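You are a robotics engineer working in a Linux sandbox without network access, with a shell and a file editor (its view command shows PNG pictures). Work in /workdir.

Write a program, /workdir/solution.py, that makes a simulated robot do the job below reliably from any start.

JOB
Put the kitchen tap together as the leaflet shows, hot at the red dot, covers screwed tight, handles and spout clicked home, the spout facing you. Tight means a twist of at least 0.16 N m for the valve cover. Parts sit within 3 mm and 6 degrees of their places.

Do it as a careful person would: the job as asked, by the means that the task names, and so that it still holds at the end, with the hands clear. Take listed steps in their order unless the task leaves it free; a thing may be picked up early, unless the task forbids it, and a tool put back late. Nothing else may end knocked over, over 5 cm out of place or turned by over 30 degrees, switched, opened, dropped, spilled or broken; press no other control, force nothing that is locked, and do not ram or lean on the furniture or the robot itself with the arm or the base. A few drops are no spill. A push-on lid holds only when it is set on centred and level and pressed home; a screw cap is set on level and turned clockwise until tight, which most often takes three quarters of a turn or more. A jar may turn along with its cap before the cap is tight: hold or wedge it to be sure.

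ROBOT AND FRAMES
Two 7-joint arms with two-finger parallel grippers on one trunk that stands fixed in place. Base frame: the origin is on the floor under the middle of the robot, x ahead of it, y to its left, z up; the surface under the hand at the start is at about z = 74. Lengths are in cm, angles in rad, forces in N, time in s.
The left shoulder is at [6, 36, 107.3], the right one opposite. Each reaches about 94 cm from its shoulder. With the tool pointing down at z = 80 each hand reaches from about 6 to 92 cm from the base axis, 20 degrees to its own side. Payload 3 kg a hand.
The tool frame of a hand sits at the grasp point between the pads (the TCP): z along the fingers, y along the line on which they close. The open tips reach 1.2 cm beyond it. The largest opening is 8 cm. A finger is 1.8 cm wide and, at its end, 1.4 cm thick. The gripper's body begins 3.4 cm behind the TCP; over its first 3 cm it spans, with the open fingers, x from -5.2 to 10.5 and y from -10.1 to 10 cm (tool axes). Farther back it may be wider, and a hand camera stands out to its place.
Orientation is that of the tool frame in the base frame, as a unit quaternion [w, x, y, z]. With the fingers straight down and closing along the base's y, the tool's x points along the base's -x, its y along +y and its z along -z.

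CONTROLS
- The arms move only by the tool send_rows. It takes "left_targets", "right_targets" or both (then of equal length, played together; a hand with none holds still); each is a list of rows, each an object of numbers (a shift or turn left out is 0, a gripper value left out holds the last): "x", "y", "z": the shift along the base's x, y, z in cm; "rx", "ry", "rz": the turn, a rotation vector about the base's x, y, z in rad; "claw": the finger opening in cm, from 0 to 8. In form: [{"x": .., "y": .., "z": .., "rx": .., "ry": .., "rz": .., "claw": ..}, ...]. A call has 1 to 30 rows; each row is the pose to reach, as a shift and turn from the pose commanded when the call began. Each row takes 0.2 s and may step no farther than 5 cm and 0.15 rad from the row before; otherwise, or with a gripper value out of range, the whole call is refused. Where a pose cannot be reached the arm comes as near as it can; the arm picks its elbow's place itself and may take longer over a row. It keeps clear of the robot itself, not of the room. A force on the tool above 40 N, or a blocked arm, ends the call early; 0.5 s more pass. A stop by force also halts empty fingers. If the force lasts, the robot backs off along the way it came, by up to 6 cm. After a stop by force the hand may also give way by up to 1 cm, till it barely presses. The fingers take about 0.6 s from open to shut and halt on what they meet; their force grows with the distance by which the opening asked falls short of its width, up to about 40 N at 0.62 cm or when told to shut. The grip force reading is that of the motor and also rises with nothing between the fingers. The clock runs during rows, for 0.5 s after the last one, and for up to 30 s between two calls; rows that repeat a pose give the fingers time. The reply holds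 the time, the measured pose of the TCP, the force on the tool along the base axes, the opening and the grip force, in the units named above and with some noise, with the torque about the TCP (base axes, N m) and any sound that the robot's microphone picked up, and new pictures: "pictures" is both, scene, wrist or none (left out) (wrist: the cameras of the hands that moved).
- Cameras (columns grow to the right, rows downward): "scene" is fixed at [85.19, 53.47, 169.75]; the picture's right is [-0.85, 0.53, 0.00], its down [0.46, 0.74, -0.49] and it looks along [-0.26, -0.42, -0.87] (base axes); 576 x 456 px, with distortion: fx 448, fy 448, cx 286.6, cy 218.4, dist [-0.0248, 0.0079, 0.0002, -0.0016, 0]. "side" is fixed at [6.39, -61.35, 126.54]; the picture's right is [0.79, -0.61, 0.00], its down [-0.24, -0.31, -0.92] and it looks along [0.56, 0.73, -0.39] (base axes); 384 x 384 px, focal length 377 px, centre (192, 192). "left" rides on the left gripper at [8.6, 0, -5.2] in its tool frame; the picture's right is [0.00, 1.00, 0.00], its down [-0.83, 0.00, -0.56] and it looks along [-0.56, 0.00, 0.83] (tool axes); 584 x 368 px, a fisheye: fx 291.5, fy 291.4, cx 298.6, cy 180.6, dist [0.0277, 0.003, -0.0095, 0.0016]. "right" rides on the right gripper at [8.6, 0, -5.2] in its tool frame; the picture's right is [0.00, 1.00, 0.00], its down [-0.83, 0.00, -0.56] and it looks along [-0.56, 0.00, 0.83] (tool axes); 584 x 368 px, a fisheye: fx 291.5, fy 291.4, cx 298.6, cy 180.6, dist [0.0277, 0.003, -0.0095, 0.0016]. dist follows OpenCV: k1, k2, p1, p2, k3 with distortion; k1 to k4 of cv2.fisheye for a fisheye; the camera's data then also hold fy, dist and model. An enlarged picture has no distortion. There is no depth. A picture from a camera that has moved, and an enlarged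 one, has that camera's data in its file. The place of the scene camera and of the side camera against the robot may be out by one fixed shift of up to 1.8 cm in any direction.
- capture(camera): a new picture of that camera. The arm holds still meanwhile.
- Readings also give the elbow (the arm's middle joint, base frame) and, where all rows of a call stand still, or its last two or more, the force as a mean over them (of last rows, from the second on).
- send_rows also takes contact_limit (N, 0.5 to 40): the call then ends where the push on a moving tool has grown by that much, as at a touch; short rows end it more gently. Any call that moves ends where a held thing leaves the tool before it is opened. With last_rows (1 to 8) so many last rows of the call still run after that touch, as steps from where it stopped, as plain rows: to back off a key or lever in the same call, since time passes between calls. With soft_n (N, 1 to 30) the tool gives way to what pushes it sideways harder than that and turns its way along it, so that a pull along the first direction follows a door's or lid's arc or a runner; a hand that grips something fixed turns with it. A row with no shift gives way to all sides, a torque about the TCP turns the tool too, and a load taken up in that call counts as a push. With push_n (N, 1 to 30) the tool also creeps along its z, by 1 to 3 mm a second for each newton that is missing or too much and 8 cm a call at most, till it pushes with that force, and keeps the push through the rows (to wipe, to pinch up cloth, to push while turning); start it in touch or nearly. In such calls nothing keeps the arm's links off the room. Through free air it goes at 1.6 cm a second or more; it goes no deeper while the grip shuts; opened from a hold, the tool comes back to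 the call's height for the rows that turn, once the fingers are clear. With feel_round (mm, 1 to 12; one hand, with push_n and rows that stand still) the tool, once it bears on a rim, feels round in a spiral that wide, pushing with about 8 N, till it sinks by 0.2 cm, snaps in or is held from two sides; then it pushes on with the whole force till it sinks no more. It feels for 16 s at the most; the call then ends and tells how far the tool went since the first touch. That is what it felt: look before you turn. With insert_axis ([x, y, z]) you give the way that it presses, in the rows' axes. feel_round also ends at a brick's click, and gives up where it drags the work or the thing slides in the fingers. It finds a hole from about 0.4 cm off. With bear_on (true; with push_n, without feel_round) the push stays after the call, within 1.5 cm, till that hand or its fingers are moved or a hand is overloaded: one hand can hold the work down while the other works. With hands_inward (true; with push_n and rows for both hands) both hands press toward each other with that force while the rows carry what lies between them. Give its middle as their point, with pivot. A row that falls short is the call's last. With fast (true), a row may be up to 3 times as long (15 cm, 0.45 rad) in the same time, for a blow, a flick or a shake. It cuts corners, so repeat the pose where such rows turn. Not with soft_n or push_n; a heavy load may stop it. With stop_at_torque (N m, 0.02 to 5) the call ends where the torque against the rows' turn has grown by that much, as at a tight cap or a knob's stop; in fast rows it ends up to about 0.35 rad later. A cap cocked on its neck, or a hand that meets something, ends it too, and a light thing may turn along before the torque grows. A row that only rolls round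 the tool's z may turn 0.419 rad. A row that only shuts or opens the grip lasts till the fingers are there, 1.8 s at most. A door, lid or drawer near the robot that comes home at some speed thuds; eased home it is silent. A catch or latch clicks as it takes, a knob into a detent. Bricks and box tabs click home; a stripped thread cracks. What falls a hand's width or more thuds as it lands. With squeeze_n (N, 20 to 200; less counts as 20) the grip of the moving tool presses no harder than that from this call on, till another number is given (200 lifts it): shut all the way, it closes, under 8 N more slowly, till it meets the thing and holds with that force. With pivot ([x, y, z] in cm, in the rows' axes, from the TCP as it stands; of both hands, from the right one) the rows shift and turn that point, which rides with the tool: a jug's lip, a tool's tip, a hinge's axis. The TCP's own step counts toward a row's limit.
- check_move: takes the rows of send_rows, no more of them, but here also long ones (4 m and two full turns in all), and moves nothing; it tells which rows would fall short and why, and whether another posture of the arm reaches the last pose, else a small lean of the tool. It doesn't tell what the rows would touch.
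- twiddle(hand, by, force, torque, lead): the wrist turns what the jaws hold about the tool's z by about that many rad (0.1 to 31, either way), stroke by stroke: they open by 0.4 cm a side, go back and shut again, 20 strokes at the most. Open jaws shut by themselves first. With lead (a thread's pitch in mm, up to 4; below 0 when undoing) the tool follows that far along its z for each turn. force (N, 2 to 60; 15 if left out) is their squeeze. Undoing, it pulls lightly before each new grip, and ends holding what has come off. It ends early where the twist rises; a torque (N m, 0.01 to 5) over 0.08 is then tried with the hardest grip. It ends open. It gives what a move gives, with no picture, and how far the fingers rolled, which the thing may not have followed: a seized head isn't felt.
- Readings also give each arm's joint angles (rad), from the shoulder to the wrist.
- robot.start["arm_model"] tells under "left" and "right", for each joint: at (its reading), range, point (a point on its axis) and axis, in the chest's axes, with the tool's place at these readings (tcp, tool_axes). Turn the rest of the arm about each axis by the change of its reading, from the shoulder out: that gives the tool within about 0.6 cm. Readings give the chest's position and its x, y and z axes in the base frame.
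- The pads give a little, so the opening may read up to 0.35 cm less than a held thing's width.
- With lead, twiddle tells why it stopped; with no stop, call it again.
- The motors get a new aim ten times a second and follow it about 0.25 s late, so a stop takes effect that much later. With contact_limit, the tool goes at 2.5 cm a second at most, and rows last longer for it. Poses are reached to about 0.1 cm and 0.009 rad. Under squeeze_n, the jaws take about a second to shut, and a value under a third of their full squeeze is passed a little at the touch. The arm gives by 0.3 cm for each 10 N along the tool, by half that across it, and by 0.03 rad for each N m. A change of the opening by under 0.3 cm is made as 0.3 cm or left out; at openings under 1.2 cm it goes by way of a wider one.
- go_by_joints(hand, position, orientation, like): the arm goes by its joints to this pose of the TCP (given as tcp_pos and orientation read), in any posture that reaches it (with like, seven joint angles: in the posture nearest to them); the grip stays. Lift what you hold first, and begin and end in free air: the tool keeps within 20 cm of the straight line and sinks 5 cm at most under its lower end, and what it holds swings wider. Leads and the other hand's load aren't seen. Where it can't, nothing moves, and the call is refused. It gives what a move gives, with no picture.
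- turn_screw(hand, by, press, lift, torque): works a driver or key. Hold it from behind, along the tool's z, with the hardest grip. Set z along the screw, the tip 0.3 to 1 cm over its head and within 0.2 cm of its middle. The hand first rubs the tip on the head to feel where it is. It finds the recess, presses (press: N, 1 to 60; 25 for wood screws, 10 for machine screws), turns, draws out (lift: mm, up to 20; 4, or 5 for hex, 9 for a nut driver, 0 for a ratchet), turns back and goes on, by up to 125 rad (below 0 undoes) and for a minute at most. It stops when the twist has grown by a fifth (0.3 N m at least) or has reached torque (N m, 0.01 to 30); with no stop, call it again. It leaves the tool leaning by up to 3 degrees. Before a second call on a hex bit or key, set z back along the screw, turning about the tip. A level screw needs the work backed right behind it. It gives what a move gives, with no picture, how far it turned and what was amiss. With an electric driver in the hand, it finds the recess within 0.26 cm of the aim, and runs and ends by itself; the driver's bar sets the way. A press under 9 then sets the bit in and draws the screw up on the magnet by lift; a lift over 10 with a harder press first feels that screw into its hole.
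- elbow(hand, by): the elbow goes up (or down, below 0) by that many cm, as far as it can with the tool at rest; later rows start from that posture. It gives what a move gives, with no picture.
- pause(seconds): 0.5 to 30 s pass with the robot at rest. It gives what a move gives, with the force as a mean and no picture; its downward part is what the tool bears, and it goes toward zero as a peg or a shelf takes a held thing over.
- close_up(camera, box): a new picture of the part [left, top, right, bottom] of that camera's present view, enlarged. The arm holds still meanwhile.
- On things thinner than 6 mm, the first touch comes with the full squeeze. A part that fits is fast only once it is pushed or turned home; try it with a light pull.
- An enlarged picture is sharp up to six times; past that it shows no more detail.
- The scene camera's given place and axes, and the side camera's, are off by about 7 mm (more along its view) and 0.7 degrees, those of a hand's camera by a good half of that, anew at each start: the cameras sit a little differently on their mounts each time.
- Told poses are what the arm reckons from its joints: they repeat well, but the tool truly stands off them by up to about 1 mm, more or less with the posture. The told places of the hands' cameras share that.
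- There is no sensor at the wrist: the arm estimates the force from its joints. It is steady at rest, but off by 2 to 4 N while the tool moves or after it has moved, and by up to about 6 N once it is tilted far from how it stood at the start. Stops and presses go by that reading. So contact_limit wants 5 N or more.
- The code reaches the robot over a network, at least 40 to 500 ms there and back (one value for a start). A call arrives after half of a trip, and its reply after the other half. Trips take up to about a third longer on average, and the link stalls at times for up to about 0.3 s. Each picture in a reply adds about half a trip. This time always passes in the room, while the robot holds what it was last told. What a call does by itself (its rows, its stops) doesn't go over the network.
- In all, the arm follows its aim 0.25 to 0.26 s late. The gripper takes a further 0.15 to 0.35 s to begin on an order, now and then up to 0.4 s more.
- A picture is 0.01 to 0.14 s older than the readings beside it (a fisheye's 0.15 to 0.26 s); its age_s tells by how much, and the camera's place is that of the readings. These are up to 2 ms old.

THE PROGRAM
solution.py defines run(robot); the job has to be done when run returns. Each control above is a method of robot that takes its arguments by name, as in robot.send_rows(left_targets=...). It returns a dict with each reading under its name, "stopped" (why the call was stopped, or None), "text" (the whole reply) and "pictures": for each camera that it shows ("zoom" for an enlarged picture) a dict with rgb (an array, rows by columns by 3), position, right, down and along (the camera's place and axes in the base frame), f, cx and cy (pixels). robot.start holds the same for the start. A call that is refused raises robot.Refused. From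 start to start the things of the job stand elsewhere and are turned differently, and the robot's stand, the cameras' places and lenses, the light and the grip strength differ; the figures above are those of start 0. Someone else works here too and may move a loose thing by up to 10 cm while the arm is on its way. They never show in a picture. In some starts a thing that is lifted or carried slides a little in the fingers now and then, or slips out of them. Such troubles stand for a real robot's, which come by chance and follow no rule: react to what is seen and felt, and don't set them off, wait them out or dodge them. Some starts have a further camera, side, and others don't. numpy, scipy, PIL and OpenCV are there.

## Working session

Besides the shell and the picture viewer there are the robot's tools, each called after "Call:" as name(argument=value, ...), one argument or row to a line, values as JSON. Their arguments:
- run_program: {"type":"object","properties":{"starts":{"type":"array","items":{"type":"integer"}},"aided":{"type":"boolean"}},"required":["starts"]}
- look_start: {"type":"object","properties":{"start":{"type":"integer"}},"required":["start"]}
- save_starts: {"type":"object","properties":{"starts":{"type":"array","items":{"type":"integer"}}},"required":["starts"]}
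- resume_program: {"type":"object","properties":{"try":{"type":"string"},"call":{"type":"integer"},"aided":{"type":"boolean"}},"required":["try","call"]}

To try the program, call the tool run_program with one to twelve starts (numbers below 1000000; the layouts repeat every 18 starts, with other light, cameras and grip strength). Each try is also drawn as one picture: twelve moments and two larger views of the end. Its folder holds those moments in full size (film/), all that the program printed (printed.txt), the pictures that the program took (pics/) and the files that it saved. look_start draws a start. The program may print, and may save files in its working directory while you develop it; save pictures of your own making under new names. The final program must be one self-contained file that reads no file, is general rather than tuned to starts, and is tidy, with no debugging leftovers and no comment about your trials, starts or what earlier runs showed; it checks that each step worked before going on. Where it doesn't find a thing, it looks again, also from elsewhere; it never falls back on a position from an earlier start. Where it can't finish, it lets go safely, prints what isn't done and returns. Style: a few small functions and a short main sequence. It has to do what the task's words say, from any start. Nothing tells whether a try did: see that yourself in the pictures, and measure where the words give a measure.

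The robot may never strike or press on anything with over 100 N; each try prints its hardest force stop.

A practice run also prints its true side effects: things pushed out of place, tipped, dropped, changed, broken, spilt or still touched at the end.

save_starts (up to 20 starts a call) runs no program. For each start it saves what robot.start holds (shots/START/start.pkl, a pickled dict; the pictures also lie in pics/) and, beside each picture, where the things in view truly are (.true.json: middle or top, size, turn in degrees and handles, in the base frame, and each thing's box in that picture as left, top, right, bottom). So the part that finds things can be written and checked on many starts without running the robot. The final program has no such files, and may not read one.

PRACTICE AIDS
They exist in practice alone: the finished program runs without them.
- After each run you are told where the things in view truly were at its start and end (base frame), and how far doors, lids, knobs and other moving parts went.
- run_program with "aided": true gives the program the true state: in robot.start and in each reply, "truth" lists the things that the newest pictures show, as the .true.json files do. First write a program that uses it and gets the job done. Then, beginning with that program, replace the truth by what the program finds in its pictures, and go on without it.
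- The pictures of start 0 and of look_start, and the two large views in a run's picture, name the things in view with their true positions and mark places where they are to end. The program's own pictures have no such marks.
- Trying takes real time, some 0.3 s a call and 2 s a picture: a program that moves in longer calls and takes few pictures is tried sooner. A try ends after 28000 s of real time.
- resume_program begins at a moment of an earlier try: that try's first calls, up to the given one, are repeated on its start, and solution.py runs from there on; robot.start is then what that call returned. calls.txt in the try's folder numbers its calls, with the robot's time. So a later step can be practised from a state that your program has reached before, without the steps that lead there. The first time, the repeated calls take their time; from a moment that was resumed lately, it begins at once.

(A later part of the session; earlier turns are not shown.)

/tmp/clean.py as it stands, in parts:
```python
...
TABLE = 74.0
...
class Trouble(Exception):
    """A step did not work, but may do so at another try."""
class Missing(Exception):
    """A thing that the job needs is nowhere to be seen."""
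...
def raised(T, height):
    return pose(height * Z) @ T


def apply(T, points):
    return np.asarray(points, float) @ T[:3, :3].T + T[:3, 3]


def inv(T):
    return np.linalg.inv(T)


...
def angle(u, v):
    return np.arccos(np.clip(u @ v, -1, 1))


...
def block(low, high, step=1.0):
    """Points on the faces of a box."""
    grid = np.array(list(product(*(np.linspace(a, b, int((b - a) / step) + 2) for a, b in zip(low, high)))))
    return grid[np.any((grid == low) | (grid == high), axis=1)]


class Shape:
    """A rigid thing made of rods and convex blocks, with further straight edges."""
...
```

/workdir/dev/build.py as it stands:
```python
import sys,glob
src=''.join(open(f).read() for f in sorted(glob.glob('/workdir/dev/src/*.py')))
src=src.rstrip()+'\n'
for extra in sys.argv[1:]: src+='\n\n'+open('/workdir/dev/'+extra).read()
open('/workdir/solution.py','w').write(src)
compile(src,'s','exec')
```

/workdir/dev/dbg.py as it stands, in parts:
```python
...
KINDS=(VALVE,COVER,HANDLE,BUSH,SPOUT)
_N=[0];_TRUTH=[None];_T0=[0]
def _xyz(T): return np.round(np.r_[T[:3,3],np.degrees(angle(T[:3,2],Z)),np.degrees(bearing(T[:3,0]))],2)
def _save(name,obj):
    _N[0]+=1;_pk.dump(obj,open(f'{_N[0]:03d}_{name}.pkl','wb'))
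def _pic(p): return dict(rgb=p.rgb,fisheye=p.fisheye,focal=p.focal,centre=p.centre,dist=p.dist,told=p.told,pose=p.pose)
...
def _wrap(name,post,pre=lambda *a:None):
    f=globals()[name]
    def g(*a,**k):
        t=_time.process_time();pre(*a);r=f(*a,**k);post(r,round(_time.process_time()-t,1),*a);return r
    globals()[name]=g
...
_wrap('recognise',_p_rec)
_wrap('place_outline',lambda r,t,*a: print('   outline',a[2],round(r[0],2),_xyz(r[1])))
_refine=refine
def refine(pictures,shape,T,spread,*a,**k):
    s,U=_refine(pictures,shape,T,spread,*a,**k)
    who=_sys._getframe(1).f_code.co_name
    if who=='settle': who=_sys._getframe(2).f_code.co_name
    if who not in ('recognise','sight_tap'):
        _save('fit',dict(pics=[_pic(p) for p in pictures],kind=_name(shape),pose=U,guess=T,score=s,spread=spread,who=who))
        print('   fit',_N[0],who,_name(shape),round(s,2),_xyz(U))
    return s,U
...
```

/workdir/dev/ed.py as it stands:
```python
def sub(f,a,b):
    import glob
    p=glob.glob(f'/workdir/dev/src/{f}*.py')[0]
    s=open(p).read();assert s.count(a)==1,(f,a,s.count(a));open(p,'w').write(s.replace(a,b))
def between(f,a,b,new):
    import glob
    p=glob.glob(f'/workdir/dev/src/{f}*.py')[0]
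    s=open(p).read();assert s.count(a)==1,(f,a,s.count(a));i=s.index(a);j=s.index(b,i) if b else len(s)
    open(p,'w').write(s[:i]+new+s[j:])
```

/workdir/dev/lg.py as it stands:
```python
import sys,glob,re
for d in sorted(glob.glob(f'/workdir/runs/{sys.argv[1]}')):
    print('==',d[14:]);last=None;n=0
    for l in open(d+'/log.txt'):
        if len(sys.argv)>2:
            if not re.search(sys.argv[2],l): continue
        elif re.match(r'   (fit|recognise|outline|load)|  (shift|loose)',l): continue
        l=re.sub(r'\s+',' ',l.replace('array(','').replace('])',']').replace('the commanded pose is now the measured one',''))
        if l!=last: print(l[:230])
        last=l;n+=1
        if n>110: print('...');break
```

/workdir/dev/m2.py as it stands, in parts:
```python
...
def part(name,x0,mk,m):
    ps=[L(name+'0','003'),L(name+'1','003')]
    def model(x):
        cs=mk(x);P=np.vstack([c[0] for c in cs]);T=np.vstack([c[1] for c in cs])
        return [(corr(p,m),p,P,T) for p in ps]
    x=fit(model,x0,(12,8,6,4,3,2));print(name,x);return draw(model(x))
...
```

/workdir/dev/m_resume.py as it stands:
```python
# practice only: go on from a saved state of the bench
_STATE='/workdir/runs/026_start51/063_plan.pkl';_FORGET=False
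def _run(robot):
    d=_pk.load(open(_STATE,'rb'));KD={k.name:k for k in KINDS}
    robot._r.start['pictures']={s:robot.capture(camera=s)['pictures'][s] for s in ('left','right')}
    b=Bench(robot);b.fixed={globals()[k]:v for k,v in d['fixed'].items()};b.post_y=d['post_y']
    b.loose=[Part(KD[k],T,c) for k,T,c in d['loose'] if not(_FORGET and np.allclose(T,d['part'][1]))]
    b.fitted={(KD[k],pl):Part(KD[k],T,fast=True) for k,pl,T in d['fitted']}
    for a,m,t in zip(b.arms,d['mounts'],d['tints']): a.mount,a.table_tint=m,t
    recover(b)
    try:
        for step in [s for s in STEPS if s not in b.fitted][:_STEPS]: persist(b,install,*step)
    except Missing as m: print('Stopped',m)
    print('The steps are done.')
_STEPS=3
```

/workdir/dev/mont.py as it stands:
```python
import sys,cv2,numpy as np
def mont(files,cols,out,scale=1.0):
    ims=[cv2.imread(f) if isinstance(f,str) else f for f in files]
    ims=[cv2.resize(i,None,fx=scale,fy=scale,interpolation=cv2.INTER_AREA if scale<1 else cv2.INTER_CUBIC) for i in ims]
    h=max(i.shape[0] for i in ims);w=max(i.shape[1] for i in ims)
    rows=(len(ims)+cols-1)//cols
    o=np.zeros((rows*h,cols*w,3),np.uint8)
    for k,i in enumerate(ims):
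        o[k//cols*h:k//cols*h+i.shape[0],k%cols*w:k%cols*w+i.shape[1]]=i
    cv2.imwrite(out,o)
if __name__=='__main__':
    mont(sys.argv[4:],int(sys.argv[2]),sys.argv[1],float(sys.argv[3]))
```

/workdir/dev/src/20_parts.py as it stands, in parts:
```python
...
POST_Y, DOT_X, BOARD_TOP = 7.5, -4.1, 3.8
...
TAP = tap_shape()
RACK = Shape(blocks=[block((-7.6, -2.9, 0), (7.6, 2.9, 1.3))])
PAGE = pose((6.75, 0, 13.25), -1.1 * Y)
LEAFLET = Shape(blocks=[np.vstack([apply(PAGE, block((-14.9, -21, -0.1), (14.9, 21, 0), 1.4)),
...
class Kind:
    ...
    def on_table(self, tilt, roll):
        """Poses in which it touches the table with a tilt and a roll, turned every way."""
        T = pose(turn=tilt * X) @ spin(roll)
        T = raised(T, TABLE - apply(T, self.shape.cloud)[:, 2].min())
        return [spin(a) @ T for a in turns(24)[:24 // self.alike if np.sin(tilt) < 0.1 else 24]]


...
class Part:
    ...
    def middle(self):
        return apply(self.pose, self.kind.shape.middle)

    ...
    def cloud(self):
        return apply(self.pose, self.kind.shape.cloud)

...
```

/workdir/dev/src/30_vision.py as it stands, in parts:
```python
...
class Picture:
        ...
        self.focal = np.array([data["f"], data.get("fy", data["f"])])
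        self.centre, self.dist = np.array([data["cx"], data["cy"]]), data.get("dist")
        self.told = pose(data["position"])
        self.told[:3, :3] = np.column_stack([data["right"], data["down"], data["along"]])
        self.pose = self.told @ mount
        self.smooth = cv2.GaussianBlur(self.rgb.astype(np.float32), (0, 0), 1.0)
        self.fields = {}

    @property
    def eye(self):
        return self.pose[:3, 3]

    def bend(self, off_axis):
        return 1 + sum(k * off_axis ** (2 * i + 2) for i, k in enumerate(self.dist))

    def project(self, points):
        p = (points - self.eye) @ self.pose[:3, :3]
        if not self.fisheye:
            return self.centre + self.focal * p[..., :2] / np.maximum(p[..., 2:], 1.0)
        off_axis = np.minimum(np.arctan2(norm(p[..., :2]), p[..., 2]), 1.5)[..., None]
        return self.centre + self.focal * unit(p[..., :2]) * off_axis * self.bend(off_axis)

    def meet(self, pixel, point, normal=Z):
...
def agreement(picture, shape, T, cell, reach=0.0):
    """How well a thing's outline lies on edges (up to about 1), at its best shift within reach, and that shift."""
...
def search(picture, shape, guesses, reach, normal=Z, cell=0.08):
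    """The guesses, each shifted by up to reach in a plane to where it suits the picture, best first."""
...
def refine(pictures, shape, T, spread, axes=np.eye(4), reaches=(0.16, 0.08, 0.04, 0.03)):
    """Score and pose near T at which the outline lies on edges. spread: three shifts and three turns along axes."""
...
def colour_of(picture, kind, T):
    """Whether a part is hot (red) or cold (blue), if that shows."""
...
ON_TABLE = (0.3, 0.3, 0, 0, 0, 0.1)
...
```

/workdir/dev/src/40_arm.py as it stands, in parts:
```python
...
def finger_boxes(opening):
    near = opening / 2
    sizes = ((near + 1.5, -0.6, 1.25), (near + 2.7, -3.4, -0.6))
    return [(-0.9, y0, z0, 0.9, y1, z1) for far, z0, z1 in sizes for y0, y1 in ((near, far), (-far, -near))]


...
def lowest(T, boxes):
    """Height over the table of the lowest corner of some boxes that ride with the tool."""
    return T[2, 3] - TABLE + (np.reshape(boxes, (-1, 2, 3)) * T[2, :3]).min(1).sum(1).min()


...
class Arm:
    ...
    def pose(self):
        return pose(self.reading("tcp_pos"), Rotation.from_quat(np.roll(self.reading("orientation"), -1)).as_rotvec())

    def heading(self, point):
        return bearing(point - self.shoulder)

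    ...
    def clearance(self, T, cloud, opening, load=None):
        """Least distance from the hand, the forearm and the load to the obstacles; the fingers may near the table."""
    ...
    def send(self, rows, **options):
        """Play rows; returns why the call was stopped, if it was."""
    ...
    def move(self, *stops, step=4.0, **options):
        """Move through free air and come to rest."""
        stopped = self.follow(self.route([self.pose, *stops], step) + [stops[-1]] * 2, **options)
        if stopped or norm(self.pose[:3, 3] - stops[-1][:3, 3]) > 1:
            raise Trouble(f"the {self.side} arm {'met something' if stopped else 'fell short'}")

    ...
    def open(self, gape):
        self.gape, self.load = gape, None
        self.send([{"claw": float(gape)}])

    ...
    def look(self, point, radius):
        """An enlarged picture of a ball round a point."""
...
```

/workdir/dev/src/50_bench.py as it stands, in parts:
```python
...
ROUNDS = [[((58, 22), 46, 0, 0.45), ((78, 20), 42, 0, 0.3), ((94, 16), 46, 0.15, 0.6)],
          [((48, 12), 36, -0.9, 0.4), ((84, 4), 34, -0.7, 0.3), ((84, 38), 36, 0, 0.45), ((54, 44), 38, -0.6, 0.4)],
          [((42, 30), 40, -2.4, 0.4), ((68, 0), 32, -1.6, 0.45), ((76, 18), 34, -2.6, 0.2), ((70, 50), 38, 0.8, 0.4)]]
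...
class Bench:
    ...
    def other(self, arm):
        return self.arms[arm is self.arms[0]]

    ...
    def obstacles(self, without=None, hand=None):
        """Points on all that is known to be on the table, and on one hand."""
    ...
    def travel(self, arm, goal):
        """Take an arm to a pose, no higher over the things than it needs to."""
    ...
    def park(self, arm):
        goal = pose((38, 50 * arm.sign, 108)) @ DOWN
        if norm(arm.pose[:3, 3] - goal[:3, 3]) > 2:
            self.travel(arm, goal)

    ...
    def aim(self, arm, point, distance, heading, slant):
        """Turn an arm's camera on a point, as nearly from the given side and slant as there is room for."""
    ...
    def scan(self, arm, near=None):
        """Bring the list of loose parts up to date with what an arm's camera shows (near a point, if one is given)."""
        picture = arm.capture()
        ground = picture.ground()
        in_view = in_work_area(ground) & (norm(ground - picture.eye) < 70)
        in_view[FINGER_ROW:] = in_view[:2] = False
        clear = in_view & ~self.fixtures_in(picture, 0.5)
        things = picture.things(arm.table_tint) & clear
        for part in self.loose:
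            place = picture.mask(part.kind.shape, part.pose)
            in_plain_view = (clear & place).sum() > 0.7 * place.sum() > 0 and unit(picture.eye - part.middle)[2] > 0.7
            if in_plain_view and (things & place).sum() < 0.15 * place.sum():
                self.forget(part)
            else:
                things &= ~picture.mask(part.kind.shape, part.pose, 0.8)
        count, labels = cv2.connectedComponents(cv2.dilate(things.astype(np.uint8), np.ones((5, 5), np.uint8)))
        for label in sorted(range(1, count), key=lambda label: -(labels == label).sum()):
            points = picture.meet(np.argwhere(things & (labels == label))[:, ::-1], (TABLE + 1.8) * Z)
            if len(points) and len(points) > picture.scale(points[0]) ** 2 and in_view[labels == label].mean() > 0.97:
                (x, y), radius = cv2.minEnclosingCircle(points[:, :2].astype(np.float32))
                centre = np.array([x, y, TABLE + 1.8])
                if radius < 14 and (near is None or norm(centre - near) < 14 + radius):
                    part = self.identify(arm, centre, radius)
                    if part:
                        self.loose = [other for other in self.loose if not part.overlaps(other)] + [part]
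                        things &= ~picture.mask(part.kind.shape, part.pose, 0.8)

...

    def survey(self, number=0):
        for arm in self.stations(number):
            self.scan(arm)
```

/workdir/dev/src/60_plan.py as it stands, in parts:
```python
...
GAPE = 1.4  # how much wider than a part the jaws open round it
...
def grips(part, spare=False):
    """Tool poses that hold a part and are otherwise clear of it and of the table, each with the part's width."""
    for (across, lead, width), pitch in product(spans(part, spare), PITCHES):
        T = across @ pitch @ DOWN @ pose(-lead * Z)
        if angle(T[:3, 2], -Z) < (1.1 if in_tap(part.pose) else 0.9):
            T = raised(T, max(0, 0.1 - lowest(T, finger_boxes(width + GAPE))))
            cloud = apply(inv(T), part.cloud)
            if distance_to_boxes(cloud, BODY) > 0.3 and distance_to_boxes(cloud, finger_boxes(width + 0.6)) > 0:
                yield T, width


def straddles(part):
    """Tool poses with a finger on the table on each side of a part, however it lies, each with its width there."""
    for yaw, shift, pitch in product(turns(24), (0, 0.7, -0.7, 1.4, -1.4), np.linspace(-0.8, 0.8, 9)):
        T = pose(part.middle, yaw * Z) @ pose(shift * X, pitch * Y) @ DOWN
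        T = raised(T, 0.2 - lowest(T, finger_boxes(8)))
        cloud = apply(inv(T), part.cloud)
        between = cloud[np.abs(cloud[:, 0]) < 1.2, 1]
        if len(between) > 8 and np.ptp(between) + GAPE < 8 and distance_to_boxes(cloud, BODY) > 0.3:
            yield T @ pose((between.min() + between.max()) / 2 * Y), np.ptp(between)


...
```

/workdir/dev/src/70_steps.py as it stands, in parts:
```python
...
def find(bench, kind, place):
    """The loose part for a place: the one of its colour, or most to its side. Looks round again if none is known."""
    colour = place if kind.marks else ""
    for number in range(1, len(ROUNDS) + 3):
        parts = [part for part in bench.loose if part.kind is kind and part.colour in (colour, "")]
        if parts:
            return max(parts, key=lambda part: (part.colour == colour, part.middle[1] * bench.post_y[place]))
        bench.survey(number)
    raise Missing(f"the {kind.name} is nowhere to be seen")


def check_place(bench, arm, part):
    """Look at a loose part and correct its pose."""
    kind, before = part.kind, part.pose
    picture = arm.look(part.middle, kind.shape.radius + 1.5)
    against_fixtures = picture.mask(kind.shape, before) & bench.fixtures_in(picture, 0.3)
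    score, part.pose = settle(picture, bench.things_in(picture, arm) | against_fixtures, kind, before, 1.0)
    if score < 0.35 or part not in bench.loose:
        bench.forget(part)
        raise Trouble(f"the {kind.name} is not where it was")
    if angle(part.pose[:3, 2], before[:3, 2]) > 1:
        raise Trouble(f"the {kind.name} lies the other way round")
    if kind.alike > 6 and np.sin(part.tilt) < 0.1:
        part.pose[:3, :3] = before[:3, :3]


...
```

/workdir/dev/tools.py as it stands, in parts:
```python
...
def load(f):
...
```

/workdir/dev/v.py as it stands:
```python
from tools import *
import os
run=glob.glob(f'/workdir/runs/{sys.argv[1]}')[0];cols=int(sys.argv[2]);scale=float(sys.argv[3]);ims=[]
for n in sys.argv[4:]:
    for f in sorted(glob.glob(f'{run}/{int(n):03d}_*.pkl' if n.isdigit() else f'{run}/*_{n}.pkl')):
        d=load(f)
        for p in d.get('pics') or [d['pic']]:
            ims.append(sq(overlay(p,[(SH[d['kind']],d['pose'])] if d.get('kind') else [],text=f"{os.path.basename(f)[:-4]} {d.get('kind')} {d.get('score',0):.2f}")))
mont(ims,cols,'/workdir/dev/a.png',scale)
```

View /workdir/dev/a.png

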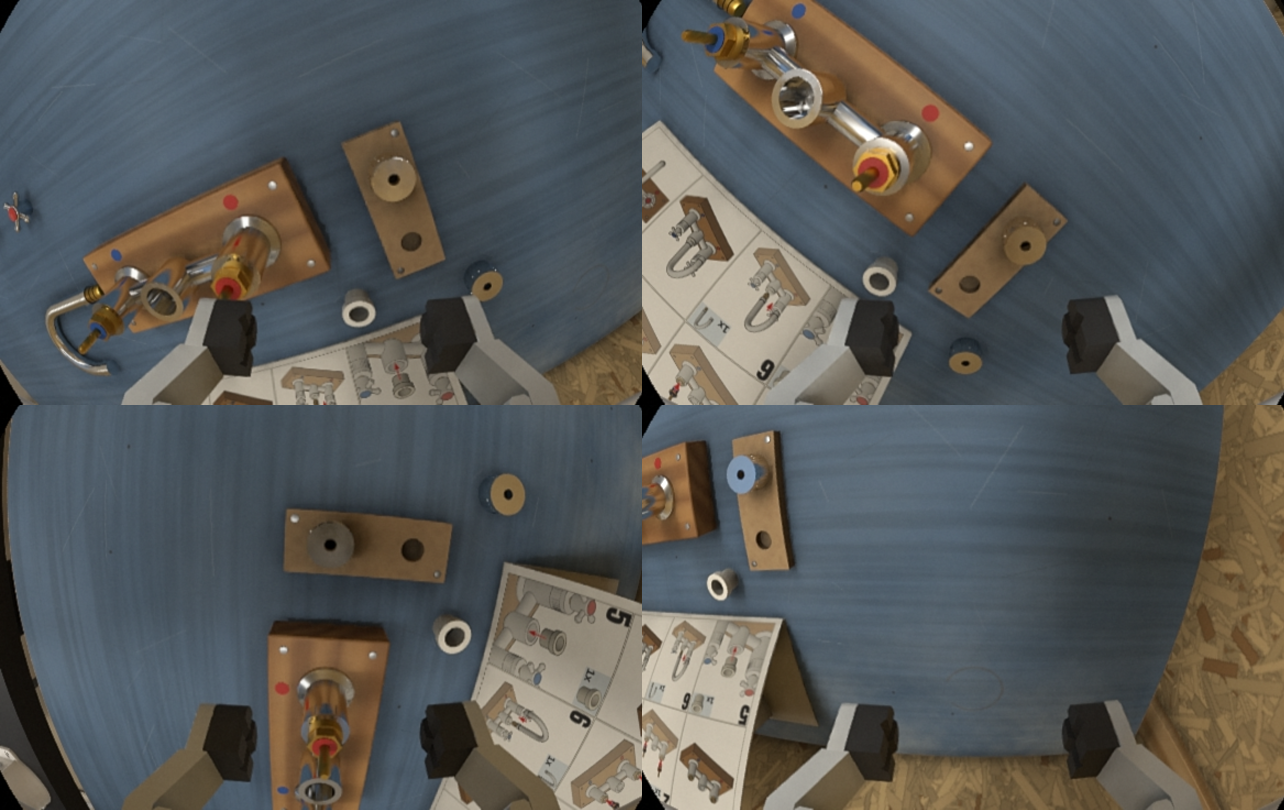

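```bash
cd /workdir/dev; python3 - <<'E'
from ed import *
sub('20','RACK = Shape(blocks=[block((-7.6, -2.9, 0), (7.6, 2.9, 1.3))])\n','''RACK = Shape(blocks=[block((-7.6, -2.9, 0), (7.6, 2.9, 1.4))])
LEDGES = {RACK: list(product((-5, 0, 5), [0], [1.4])), TAP: list(product((-3, 3), range(-10, 11, 5), [BOARD_TOP]))}
''')
sub('20','''    @property
    def tilt(self):''','''    @property
    def floor(self):
        """Height over the table of what it rests on."""
        return self.cloud[:, 2].min() - TABLE

    @property
    def tilt(self):''')
s=open('src/30_vision.py').read().rstrip('\n')
s+='''


def find_by_outline(pictures, kind, spots):
    """Score and pose of a part that rests near one of some spots, going by its edges in several pictures."""
    resting, found = [T for rest in kind.rests for T in kind.on_table(*rest)], []
    for picture, spot in product(pictures, spots):
        guesses = [pose(spot - np.r_[apply(T, kind.shape.middle)[:2], TABLE]) @ T for T in resting]
        found += search(picture, kind.shape, guesses, 3, cell=0.15)[:3]
    found.sort(key=lambda T: -sum(agreement(picture, kind.shape, T, 0.1, 0.3)[0] for picture in pictures))
    return max((refine(pictures, kind.shape, T, ON_TABLE) for T in found[:8]), key=lambda fit: fit[0])


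'''
open('src/30_vision.py','w').write(s)
sub('50','''            if in_plain_view and (things & place).sum() < 0.15 * place.sum():
''','''            bare = in_plain_view and (things & place).sum() < 0.15 * place.sum()
            if bare and agreement(picture, part.kind.shape, part.pose, 0.1, 0.3)[0] < 0.3:
''')
sub('50','''    def survey(self, number=0):''','''    def look_on_ledges(self, kind):
        """Look for a part on top of the rack and of the tap's board, where its colour does not give it away."""
        for shape in LEDGES.keys() & self.fixed.keys():
            spots, pictures = apply(self.fixed[shape], LEDGES[shape]), []
            point = spots.mean(0)
            arm = self.arms[int(point[1] < 0)]
            self.park(self.other(arm))
            for turn in (0, 1.1, -1.1):
                self.aim(arm, point, 30, arm.heading(point) + turn * arm.sign, 0.3)
                pictures.append(arm.look(point, shape.radius + 2))
            score, T = find_by_outline(pictures, kind, spots)
            if score > 0.5 * kind.clarity:
                self.loose.append(Part(kind, T, max(colour_of(picture, kind, T) for picture in pictures)))

    def survey(self, number=0):''')
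sub('60','T = raised(T, max(0, 0.1 - lowest(T, finger_boxes(width + GAPE))))','T = raised(T, max(0, part.floor + 0.1 - lowest(T, finger_boxes(width + GAPE))))')
sub('60','T = raised(T, 0.2 - lowest(T, finger_boxes(8)))','T = raised(T, part.floor + 0.3 - lowest(T, finger_boxes(8)))')
sub('60','with a finger on the table on each side','with a finger low down on each side')
sub('70','''    for number in range(1, len(ROUNDS) + 3):
        parts''','''    for number in range(1, len(ROUNDS) + 4):
        parts''')
sub('70','''        bench.survey(number)
    raise''','''        bench.survey(number)
        if number > 1 and not any(part.kind is kind for part in bench.loose):
            bench.look_on_ledges(kind)
    raise''')
E
tail -c 200 src/30_vision.py | cat -A | tail -5; head -c 100 src/40_arm.py; ls ../runs/031_start55/*plan* ../runs/031_start55/*state*; grep -n -E "PLAN|SURVEY" ../runs/031_start55/log.txt | cut -c1-60; cat m_fall.py
```

```text
rt(key=lambda T: -sum(agreement(picture, kind.shape, T, 0.1, 0.3)[0] for picture in pictures))$
    return max((refine(pictures, kind.shape, T, ON_TABLE) for T in found[:8]), key=lambda fit: fit[0])$
$
$
# ---------------------------------------------------------------- the arms

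DOWN = pose(turn=np.pi ../runs/031_start55/012_state.pkl
../runs/031_start55/013_plan.pkl
../runs/031_start55/024_plan.pkl
../runs/031_start55/035_plan.pkl
../runs/031_start55/038_plan.pkl
../runs/031_start55/055_state.pkl
../runs/031_start55/056_state.pkl
../runs/031_start55/059_state.pkl
../runs/031_start55/061_state.pkl
../runs/031_start55/062_state.pkl
8:SURVEY 0
19:PLAN #75 valve hot [73.7 22.1 74.   0. ] ('left', 2.2, ar
34:PLAN #96 valve cold [51.3 27.9 74.   0. ] ('right', 2.2, 
49:PLAN #118 cover  [69.  27.7 74.   0. ] ('left', 3.8, arra
54:PLAN #137 cover  [84.7 21.3 74.   0. ] ('left', 3.8, arra
78:SURVEY 1
81:SURVEY 2
83:SURVEY 3
87:SURVEY 4
90:SURVEY 5
# practice only: let each part fall once, with a sideways swing, just after it is lifted
_pick=pick;_DONE={};_RNG=[None]
def pick(bench,carry):
    _pick(bench,carry);arm=carry.arm;key=(carry.part.kind,len(bench.fitted))
    if _RNG[0] is None: _RNG[0]=np.random.default_rng(int(arm.robot.start['left_tcp_pos'][0]*100)+_SEED)
    if key not in _DONE and carry.part.kind.name in _WHICH:
        _DONE[key]=1;d=_RNG[0].normal(size=2);d=_SWING*d/norm(d)
        arm.load=None;arm.send([dict(x=float(d[0]*k),y=float(d[1]*k),rx=.05*k,claw=0 if k<1 else 6.) for k in range(5)]);arm.robot.pause(seconds=1)
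        raise Trouble(f'practice drop of {carry.part.kind.name}')
_SEED,_SWING,_WHICH=0,1.5,('handle','bush','spout')
```

```bash
cd /workdir/dev; python3 - <<'E'
from ed import *
between('70','    colour = place if kind.marks else ""\n','def check_place','''    colour = place if kind.marks else ""

    def known():
        return [part for part in bench.loose if part.kind is kind and part.colour in (colour, "")]

    for number in range(1, len(ROUNDS) + 2):
        if not known():
            bench.survey(number)
        if not known():
            bench.look_on_ledges(kind)
        if known():
            return max(known(), key=lambda part: (part.colour == colour, part.middle[1] * bench.post_y[place]))
    raise Missing(f"the {kind.name} is nowhere to be seen")


''')
sub('50','''        for shape in LEDGES.keys() & self.fixed.keys():
''','''        for shape in filter(self.fixed.__contains__, LEDGES):
''')
s=open('dbg.py').read()
s=s.replace("_wrap('place_outline'","""def _p_out(r,t,pictures,kind,spots):
    print('LEDGE',_N[0]+1,kind.name,round(r[0],2),_xyz(r[1]),'cpu',t);_save('ledge',dict(pics=[_pic(p) for p in pictures],kind=kind.name,pose=r[1],score=r[0],spots=spots))
_wrap('find_by_outline',_p_out)
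_wrap('place_outline'""")
s=s.replace("('recognise','sight_tap')","('recognise','sight_tap','<genexpr>x')")
open('dbg.py','w').write(s)
s=open('m_resume.py').read().replace('026_start51/063_plan.pkl','031_start55/055_state.pkl').replace('_STEPS=3','_STEPS=1')
open('m_resume.py','w').write(s)
E
python3 build.py dbg.py m_resume.py; sed -n '160,168p' ../runs/031_start55/calls.txt
```

```text
160 315.0 s send_rows
161 382.8 s twiddle
162 406.8 s twiddle
163 408.2 s send_rows
164 410.1 s send_rows
165 412.9 s send_rows
166 413.2 s close_up
167 416.3 s send_rows
168 416.6 s capture
```

Call:
resume_program(
  try="031_start55",
  call=166,
)

```text
start 55: the program ran to its end; ended at 662 s after 76 calls; force stops 0; side effects: none; picture: runs/036_start55/film.png
truly, at the start (base frame, cm): hot tap valve middle [73.8, 22.3, 77.0], turned -110.0 degrees; cold tap valve middle [51.4, 28.0, 77.0], turned -1.0 degrees; spout bush middle [81.5, 7.4, 75.4], turned 56.0 degrees; valve cover middle [84.8, 21.4, 75.3], turned -34.0 degrees; hot tap handle middle [54.6, -28.9, 75.6], turned 47.0 degrees; valve cover middle [69.1, 27.9, 75.3], turned -12.0 degrees; cold tap handle middle [53.0, -41.9, 75.6], turned 65.0 degrees; tap spout middle [75.2, -31.8, 75.2], turned -126.0 degrees
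truly, at the end (base frame, cm): hot tap valve middle [69.4, 1.5, 85.5], turned -149.0 degrees; cold tap valve middle [69.5, -13.5, 85.5], turned 30.0 degrees; spout bush middle [81.5, 7.4, 75.4], turned 56.0 degrees; valve cover middle [69.5, 1.5, 85.1], turned -98.0 degrees; hot tap handle middle [54.6, -28.9, 75.6], turned 47.0 degrees; valve cover middle [69.5, -13.5, 85.1], turned -60.0 degrees; cold tap handle middle [53.0, -41.9, 75.6], turned 65.0 degrees; tap spout middle [75.2, -31.8, 75.2], turned -126.0 degrees; tap leaflet middle [96.4, -6.2, 87.3], turned -90.0 degrees
The steps are done.
```

```bash
cd /workdir/dev; python3 lg.py 036_start55; python3 v.py 036_start55 3 .7 ledge
```

```text
== 036_start55
SURVEY 1 
LEDGE 11 cover 0.72 [68.87 15.01 75.4 0. -0.32] cpu 2.9 
LEDGE 20 cover 0.4 [63.6 0.04 79.67 90. 88.16] cpu 7.3 
PLAN #46 cover [68.9 15. 75.4 0. ] ('left', 3.8, [68.8, 15. , 77.4, -0. , -0.1, -0. ], [ 69.5, -13.6, 85.8, -0.1, -0.1, -0.8], 0) cpu 2.5 
 push 8 left 0.61 off [0.04 0.06] F [-1.0, -0.8, 0.6] True 
 seen cover False (0.47, 0) 
 touch screw_tight right [ 69.5 -13.6 86.2 0. -0. 0. 1. ] 
 # 71 twiddle 631.6 fingers rolled: 18.675 
 # 72 twiddle 656.0 fingers rolled: 0.297 STOP the twist at the wrist rose to the torque asked for 
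 seen cover True (0.01, 0) 
The steps are done. 
cpu 20 
```

View /workdir/dev/a.png

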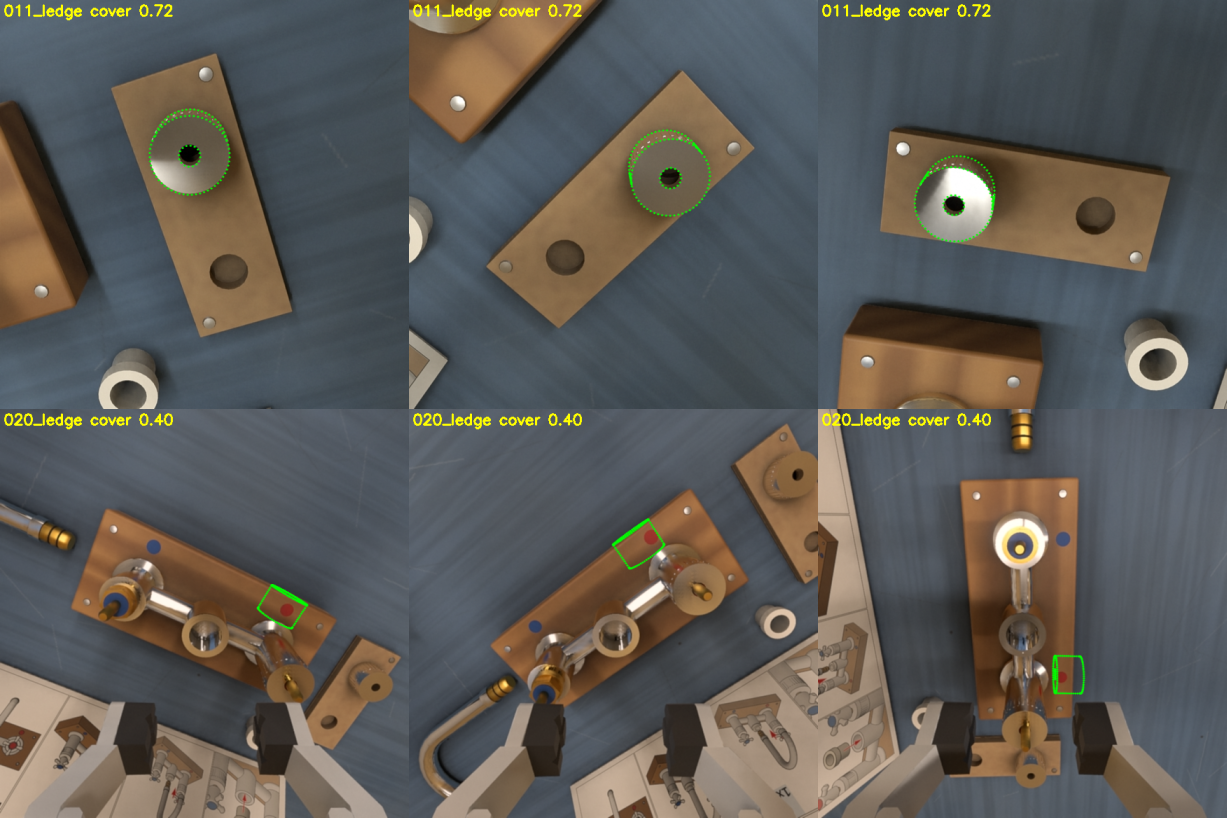

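```bash
cd /workdir/dev; cat > t25.py <<'E'
from tools import *
import time
for f in sorted(glob.glob('/workdir/runs/'+sys.argv[1]+'/*_ledge.pkl')):
    d=load(f);out=[]
    for k in KINDS:
        t=time.time();s,T=find_by_outline(d['pics'],k,d['spots'])
        out.append((k.name,round(s,2),round(s/k.clarity,2),round(np.degrees(angle(T[:3,2],Z))),round(time.time()-t)))
    print(f[-28:],d['kind'],out)
E
python3 t25.py 036_start55
cat > m_ledge.py <<'E'
# practice only: let parts fall on to the rack or the board instead of bringing them to the tap
_insert=insert;_DONE={}
def insert(bench,arm,goal,place):
    kind=arm.load.kind;key=(kind,place)
    if key in _DONE or (kind.name,place) not in _WHERE: return _insert(bench,arm,goal,place)
    _DONE[key]=1;shape,at,swing=_WHERE[kind.name,place];shape=globals()[shape]
    G=goal.copy();G[:3,3]=apply(bench.fixed[shape],at);T=G@inv(arm.load.pose)
    while arm.clearance(T,bench.obstacles(),arm.gape+1)<.5: T=raised(T,.5)
    bench.travel(arm,raised(T,8));arm.move(T,step=1);arm.load=None
    arm.send([dict(rx=swing*k,claw=0 if k<1 else arm.gape+1) for k in range(3)]);arm.robot.pause(seconds=1)
    raise Trouble(f'practice drop of {kind.name}')
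_WHERE={('valve','hot'):('RACK',(0,0,2.0),.1),('cover','hot'):('TAP',(-3.6,3.7,4.3),0),('handle','hot'):('RACK',(1,0,3),.1),('handle','cold'):('TAP',(-4,-11,4.3),0),('bush','middle'):('TAP',(-3.8,-3.7,4.3),0),('valve','cold'):('TAP',(-3.8,-3.7,4.3),0)}
E
python3 build.py dbg.py m_ledge.py
```

```text
ns/036_start55/011_ledge.pkl cover [('valve', 0.12, 0.13, 0, 4), ('cover', 0.72, 0.8, 0, 3), ('handle', 0.16, 0.26, 61, 11), ('bush', 0.26, 0.29, 80, 4), ('spout', 0.11, 0.22, 90, 15)]
ns/036_start55/020_ledge.pkl cover [('valve', 0.18, 0.2, 0, 10), ('cover', 0.4, 0.44, 90, 8), ('handle', 0.24, 0.4, 61, 38), ('bush', 0.29, 0.33, 80, 10), ('spout', 0.17, 0.34, 90, 53)]
```

```bash
cd /workdir/dev; python3 - <<'E'
from ed import *
sub('50','''            if score > 0.5 * kind.clarity:
                self.loose.append(Part(kind, T, max(colour_of(picture, kind, T) for picture in pictures)))
''','''            if score > 0.55 * kind.clarity:
                self.loose.append(Part(kind, T, max(colour_of(picture, kind, T) for picture in pictures)))
                break
''')
E
python3 build.py dbg.py m_ledge.py
```

```text
(no output)
```

Call:
run_program(
  starts=[55,58,62,60],
)

```text
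start 55: the program ran to its end; ended at 609 s after 271 calls; force stops 0; side effects: none; picture: runs/037_start55/film.png
truly, at the start (base frame, cm): hot tap valve middle [73.8, 22.3, 77.0], turned -110.0 degrees; cold tap valve middle [51.4, 28.0, 77.0], turned -1.0 degrees; spout bush middle [81.5, 7.4, 75.4], turned 56.0 degrees; valve cover middle [84.8, 21.4, 75.3], turned -34.0 degrees; hot tap handle middle [54.6, -28.9, 75.6], turned 47.0 degrees; valve cover middle [69.1, 27.9, 75.3], turned -12.0 degrees; cold tap handle middle [53.0, -41.9, 75.6], turned 65.0 degrees; tap spout middle [75.2, -31.8, 75.2], turned -126.0 degrees
truly, at the end (base frame, cm): hot tap valve middle [77.4, 15.2, 76.1], turned 72.0 degrees; cold tap valve middle [51.4, 28.0, 77.0], turned -1.0 degrees; spout bush middle [81.5, 7.4, 75.4], turned 56.0 degrees; valve cover middle [84.8, 21.4, 75.3], turned -34.0 degrees; hot tap handle middle [54.6, -28.9, 75.6], turned 47.0 degrees; valve cover middle [69.1, 27.9, 75.3], turned -12.0 degrees; cold tap handle middle [53.0, -41.9, 75.6], turned 65.0 degrees; tap spout middle [75.2, -31.8, 75.2], turned -126.0 degrees
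Trying again: practice drop of valve.
Trying again: the valve slipped out of the fingers.
Stopped: the valve is nowhere to be seen. Not done: hot valve, cold valve, hot cover, cold cover, hot handle, cold handle, middle bush, middle spout

start 58: the program ran to its end; ended at 1332 s after 585 calls; force stops 0; side effects: none; picture: runs/037_start58/film.png
truly, at the start (base frame, cm): hot tap valve middle [86.1, -15.3, 77.0], turned 139.0 degrees; cold tap valve middle [84.6, -4.3, 77.0], turned 180.0 degrees; spout bush middle [55.5, -6.2, 75.4], turned -160.0 degrees; valve cover middle [81.1, 25.4, 75.3], turned 35.0 degrees; hot tap handle middle [56.1, -19.7, 75.6], turned -100.0 degrees; valve cover middle [71.6, 23.6, 75.3], turned 119.0 degrees; cold tap handle middle [51.0, -38.0, 75.6], turned 77.0 degrees; tap spout middle [84.3, -33.0, 75.2], turned -126.0 degrees
truly, at the end (base frame, cm): hot tap valve middle [74.5, 1.5, 85.5], turned -90.0 degrees; cold tap valve middle [74.5, -13.5, 85.5], turned 150.0 degrees; spout bush middle [74.6, -5.9, 83.3], turned -155.0 degrees; valve cover middle [74.5, -13.5, 85.1], turned 172.0 degrees; hot tap handle middle [74.5, 1.5, 88.6], turned -90.0 degrees; valve cover middle [74.5, 1.5, 85.1], turned 101.0 degrees; cold tap handle middle [74.5, -13.5, 88.6], turned -90.0 degrees; tap spout middle [68.5, -6.0, 91.9], turned -90.0 degrees
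Trying again: the right arm fell short.
Trying again: practice drop of valve.
Trying again: practice drop of cover.
Trying again: practice drop of handle.
Trying again: practice drop of handle.
Trying again: practice drop of bush.
The tap is together.

start 62: the program ran to its end; ended at 1410 s after 603 calls; force stops 0; side effects: none; picture: runs/037_start62/film.png
truly, at the start (base frame, cm): hot tap valve middle [46.2, 27.8, 77.0], turned -15.0 degrees; cold tap valve middle [54.3, -3.3, 77.0], turned 62.0 degrees; spout bush middle [42.9, -7.9, 75.4], turned -141.0 degrees; valve cover middle [78.8, 18.7, 75.3], turned -74.0 degrees; hot tap handle middle [52.8, -19.6, 75.6], turned 133.0 degrees; valve cover middle [68.0, 42.3, 75.3], turned -90.0 degrees; cold tap handle middle [56.2, -31.3, 75.6], turned 94.0 degrees; tap spout middle [73.5, -27.5, 75.2], turned -133.0 degrees
truly, at the end (base frame, cm): hot tap valve middle [64.5, 6.5, 85.5], turned -92.0 degrees; cold tap valve middle [64.5, -8.5, 85.5], turned 30.0 degrees; spout bush middle [64.5, -1.0, 83.3], turned -50.0 degrees; valve cover middle [64.5, 6.5, 85.1], turned -114.0 degrees; hot tap handle middle [64.5, 6.5, 88.6], turned -2.0 degrees; valve cover middle [64.5, -8.5, 85.1], turned 174.0 degrees; cold tap handle middle [64.5, -8.5, 88.6], turned 179.0 degrees; tap spout middle [58.5, -1.0, 91.9], turned -90.0 degrees
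Trying again: practice drop of valve.
Trying again: practice drop of valve.
Trying again: the cover slipped out of the fingers.
Trying again: the cover is not where it was.
Trying again: practice drop of handle.
Trying again: practice drop of handle.
Trying again: practice drop of bush.
The tap is together.

start 60: the program ran to its end; ended at 1681 s after 723 calls; force stops 0; side effects: none; picture: runs/037_start60/film.png
truly, at the start (base frame, cm): hot tap valve middle [80.2, 18.1, 77.0], turned 54.0 degrees; cold tap valve middle [49.8, 30.3, 77.0], turned 89.0 degrees; spout bush middle [64.5, 27.2, 75.4], turned 70.0 degrees; valve cover middle [78.4, 32.1, 75.3], turned -23.0 degrees; hot tap handle middle [59.8, -15.9, 75.6], turned 75.0 degrees; valve cover middle [63.1, 39.5, 75.3], turned -31.0 degrees; cold tap handle middle [71.1, -23.2, 75.6], turned -177.0 degrees; tap spout middle [83.4, -23.6, 75.2], turned -129.0 degrees
truly, at the end (base frame, cm): cold tap valve middle [74.5, -3.4, 85.5], turned -147.0 degrees; spout bush middle [74.6, 4.0, 83.3], turned 177.0 degrees; valve cover middle [74.5, 11.5, 85.1], turned -19.0 degrees; hot tap handle middle [74.5, 11.5, 88.6], turned 0.0 degrees; valve cover middle [74.5, -3.5, 85.1], turned -176.0 degrees; cold tap handle middle [74.5, -3.4, 88.6], turned 180.0 degrees; tap spout middle [68.5, 4.0, 91.9], turned -90.0 degrees
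Trying again: practice drop of valve.
Trying again: practice drop of valve.
Trying again: practice drop of cover.
Trying again: the cover slipped out of the fingers.
Trying again: the cover slipped out of the fingers.
Trying again: practice drop of handle.
Trying again: practice drop of handle.
Trying again: practice drop of bush.
The tap is together.
```

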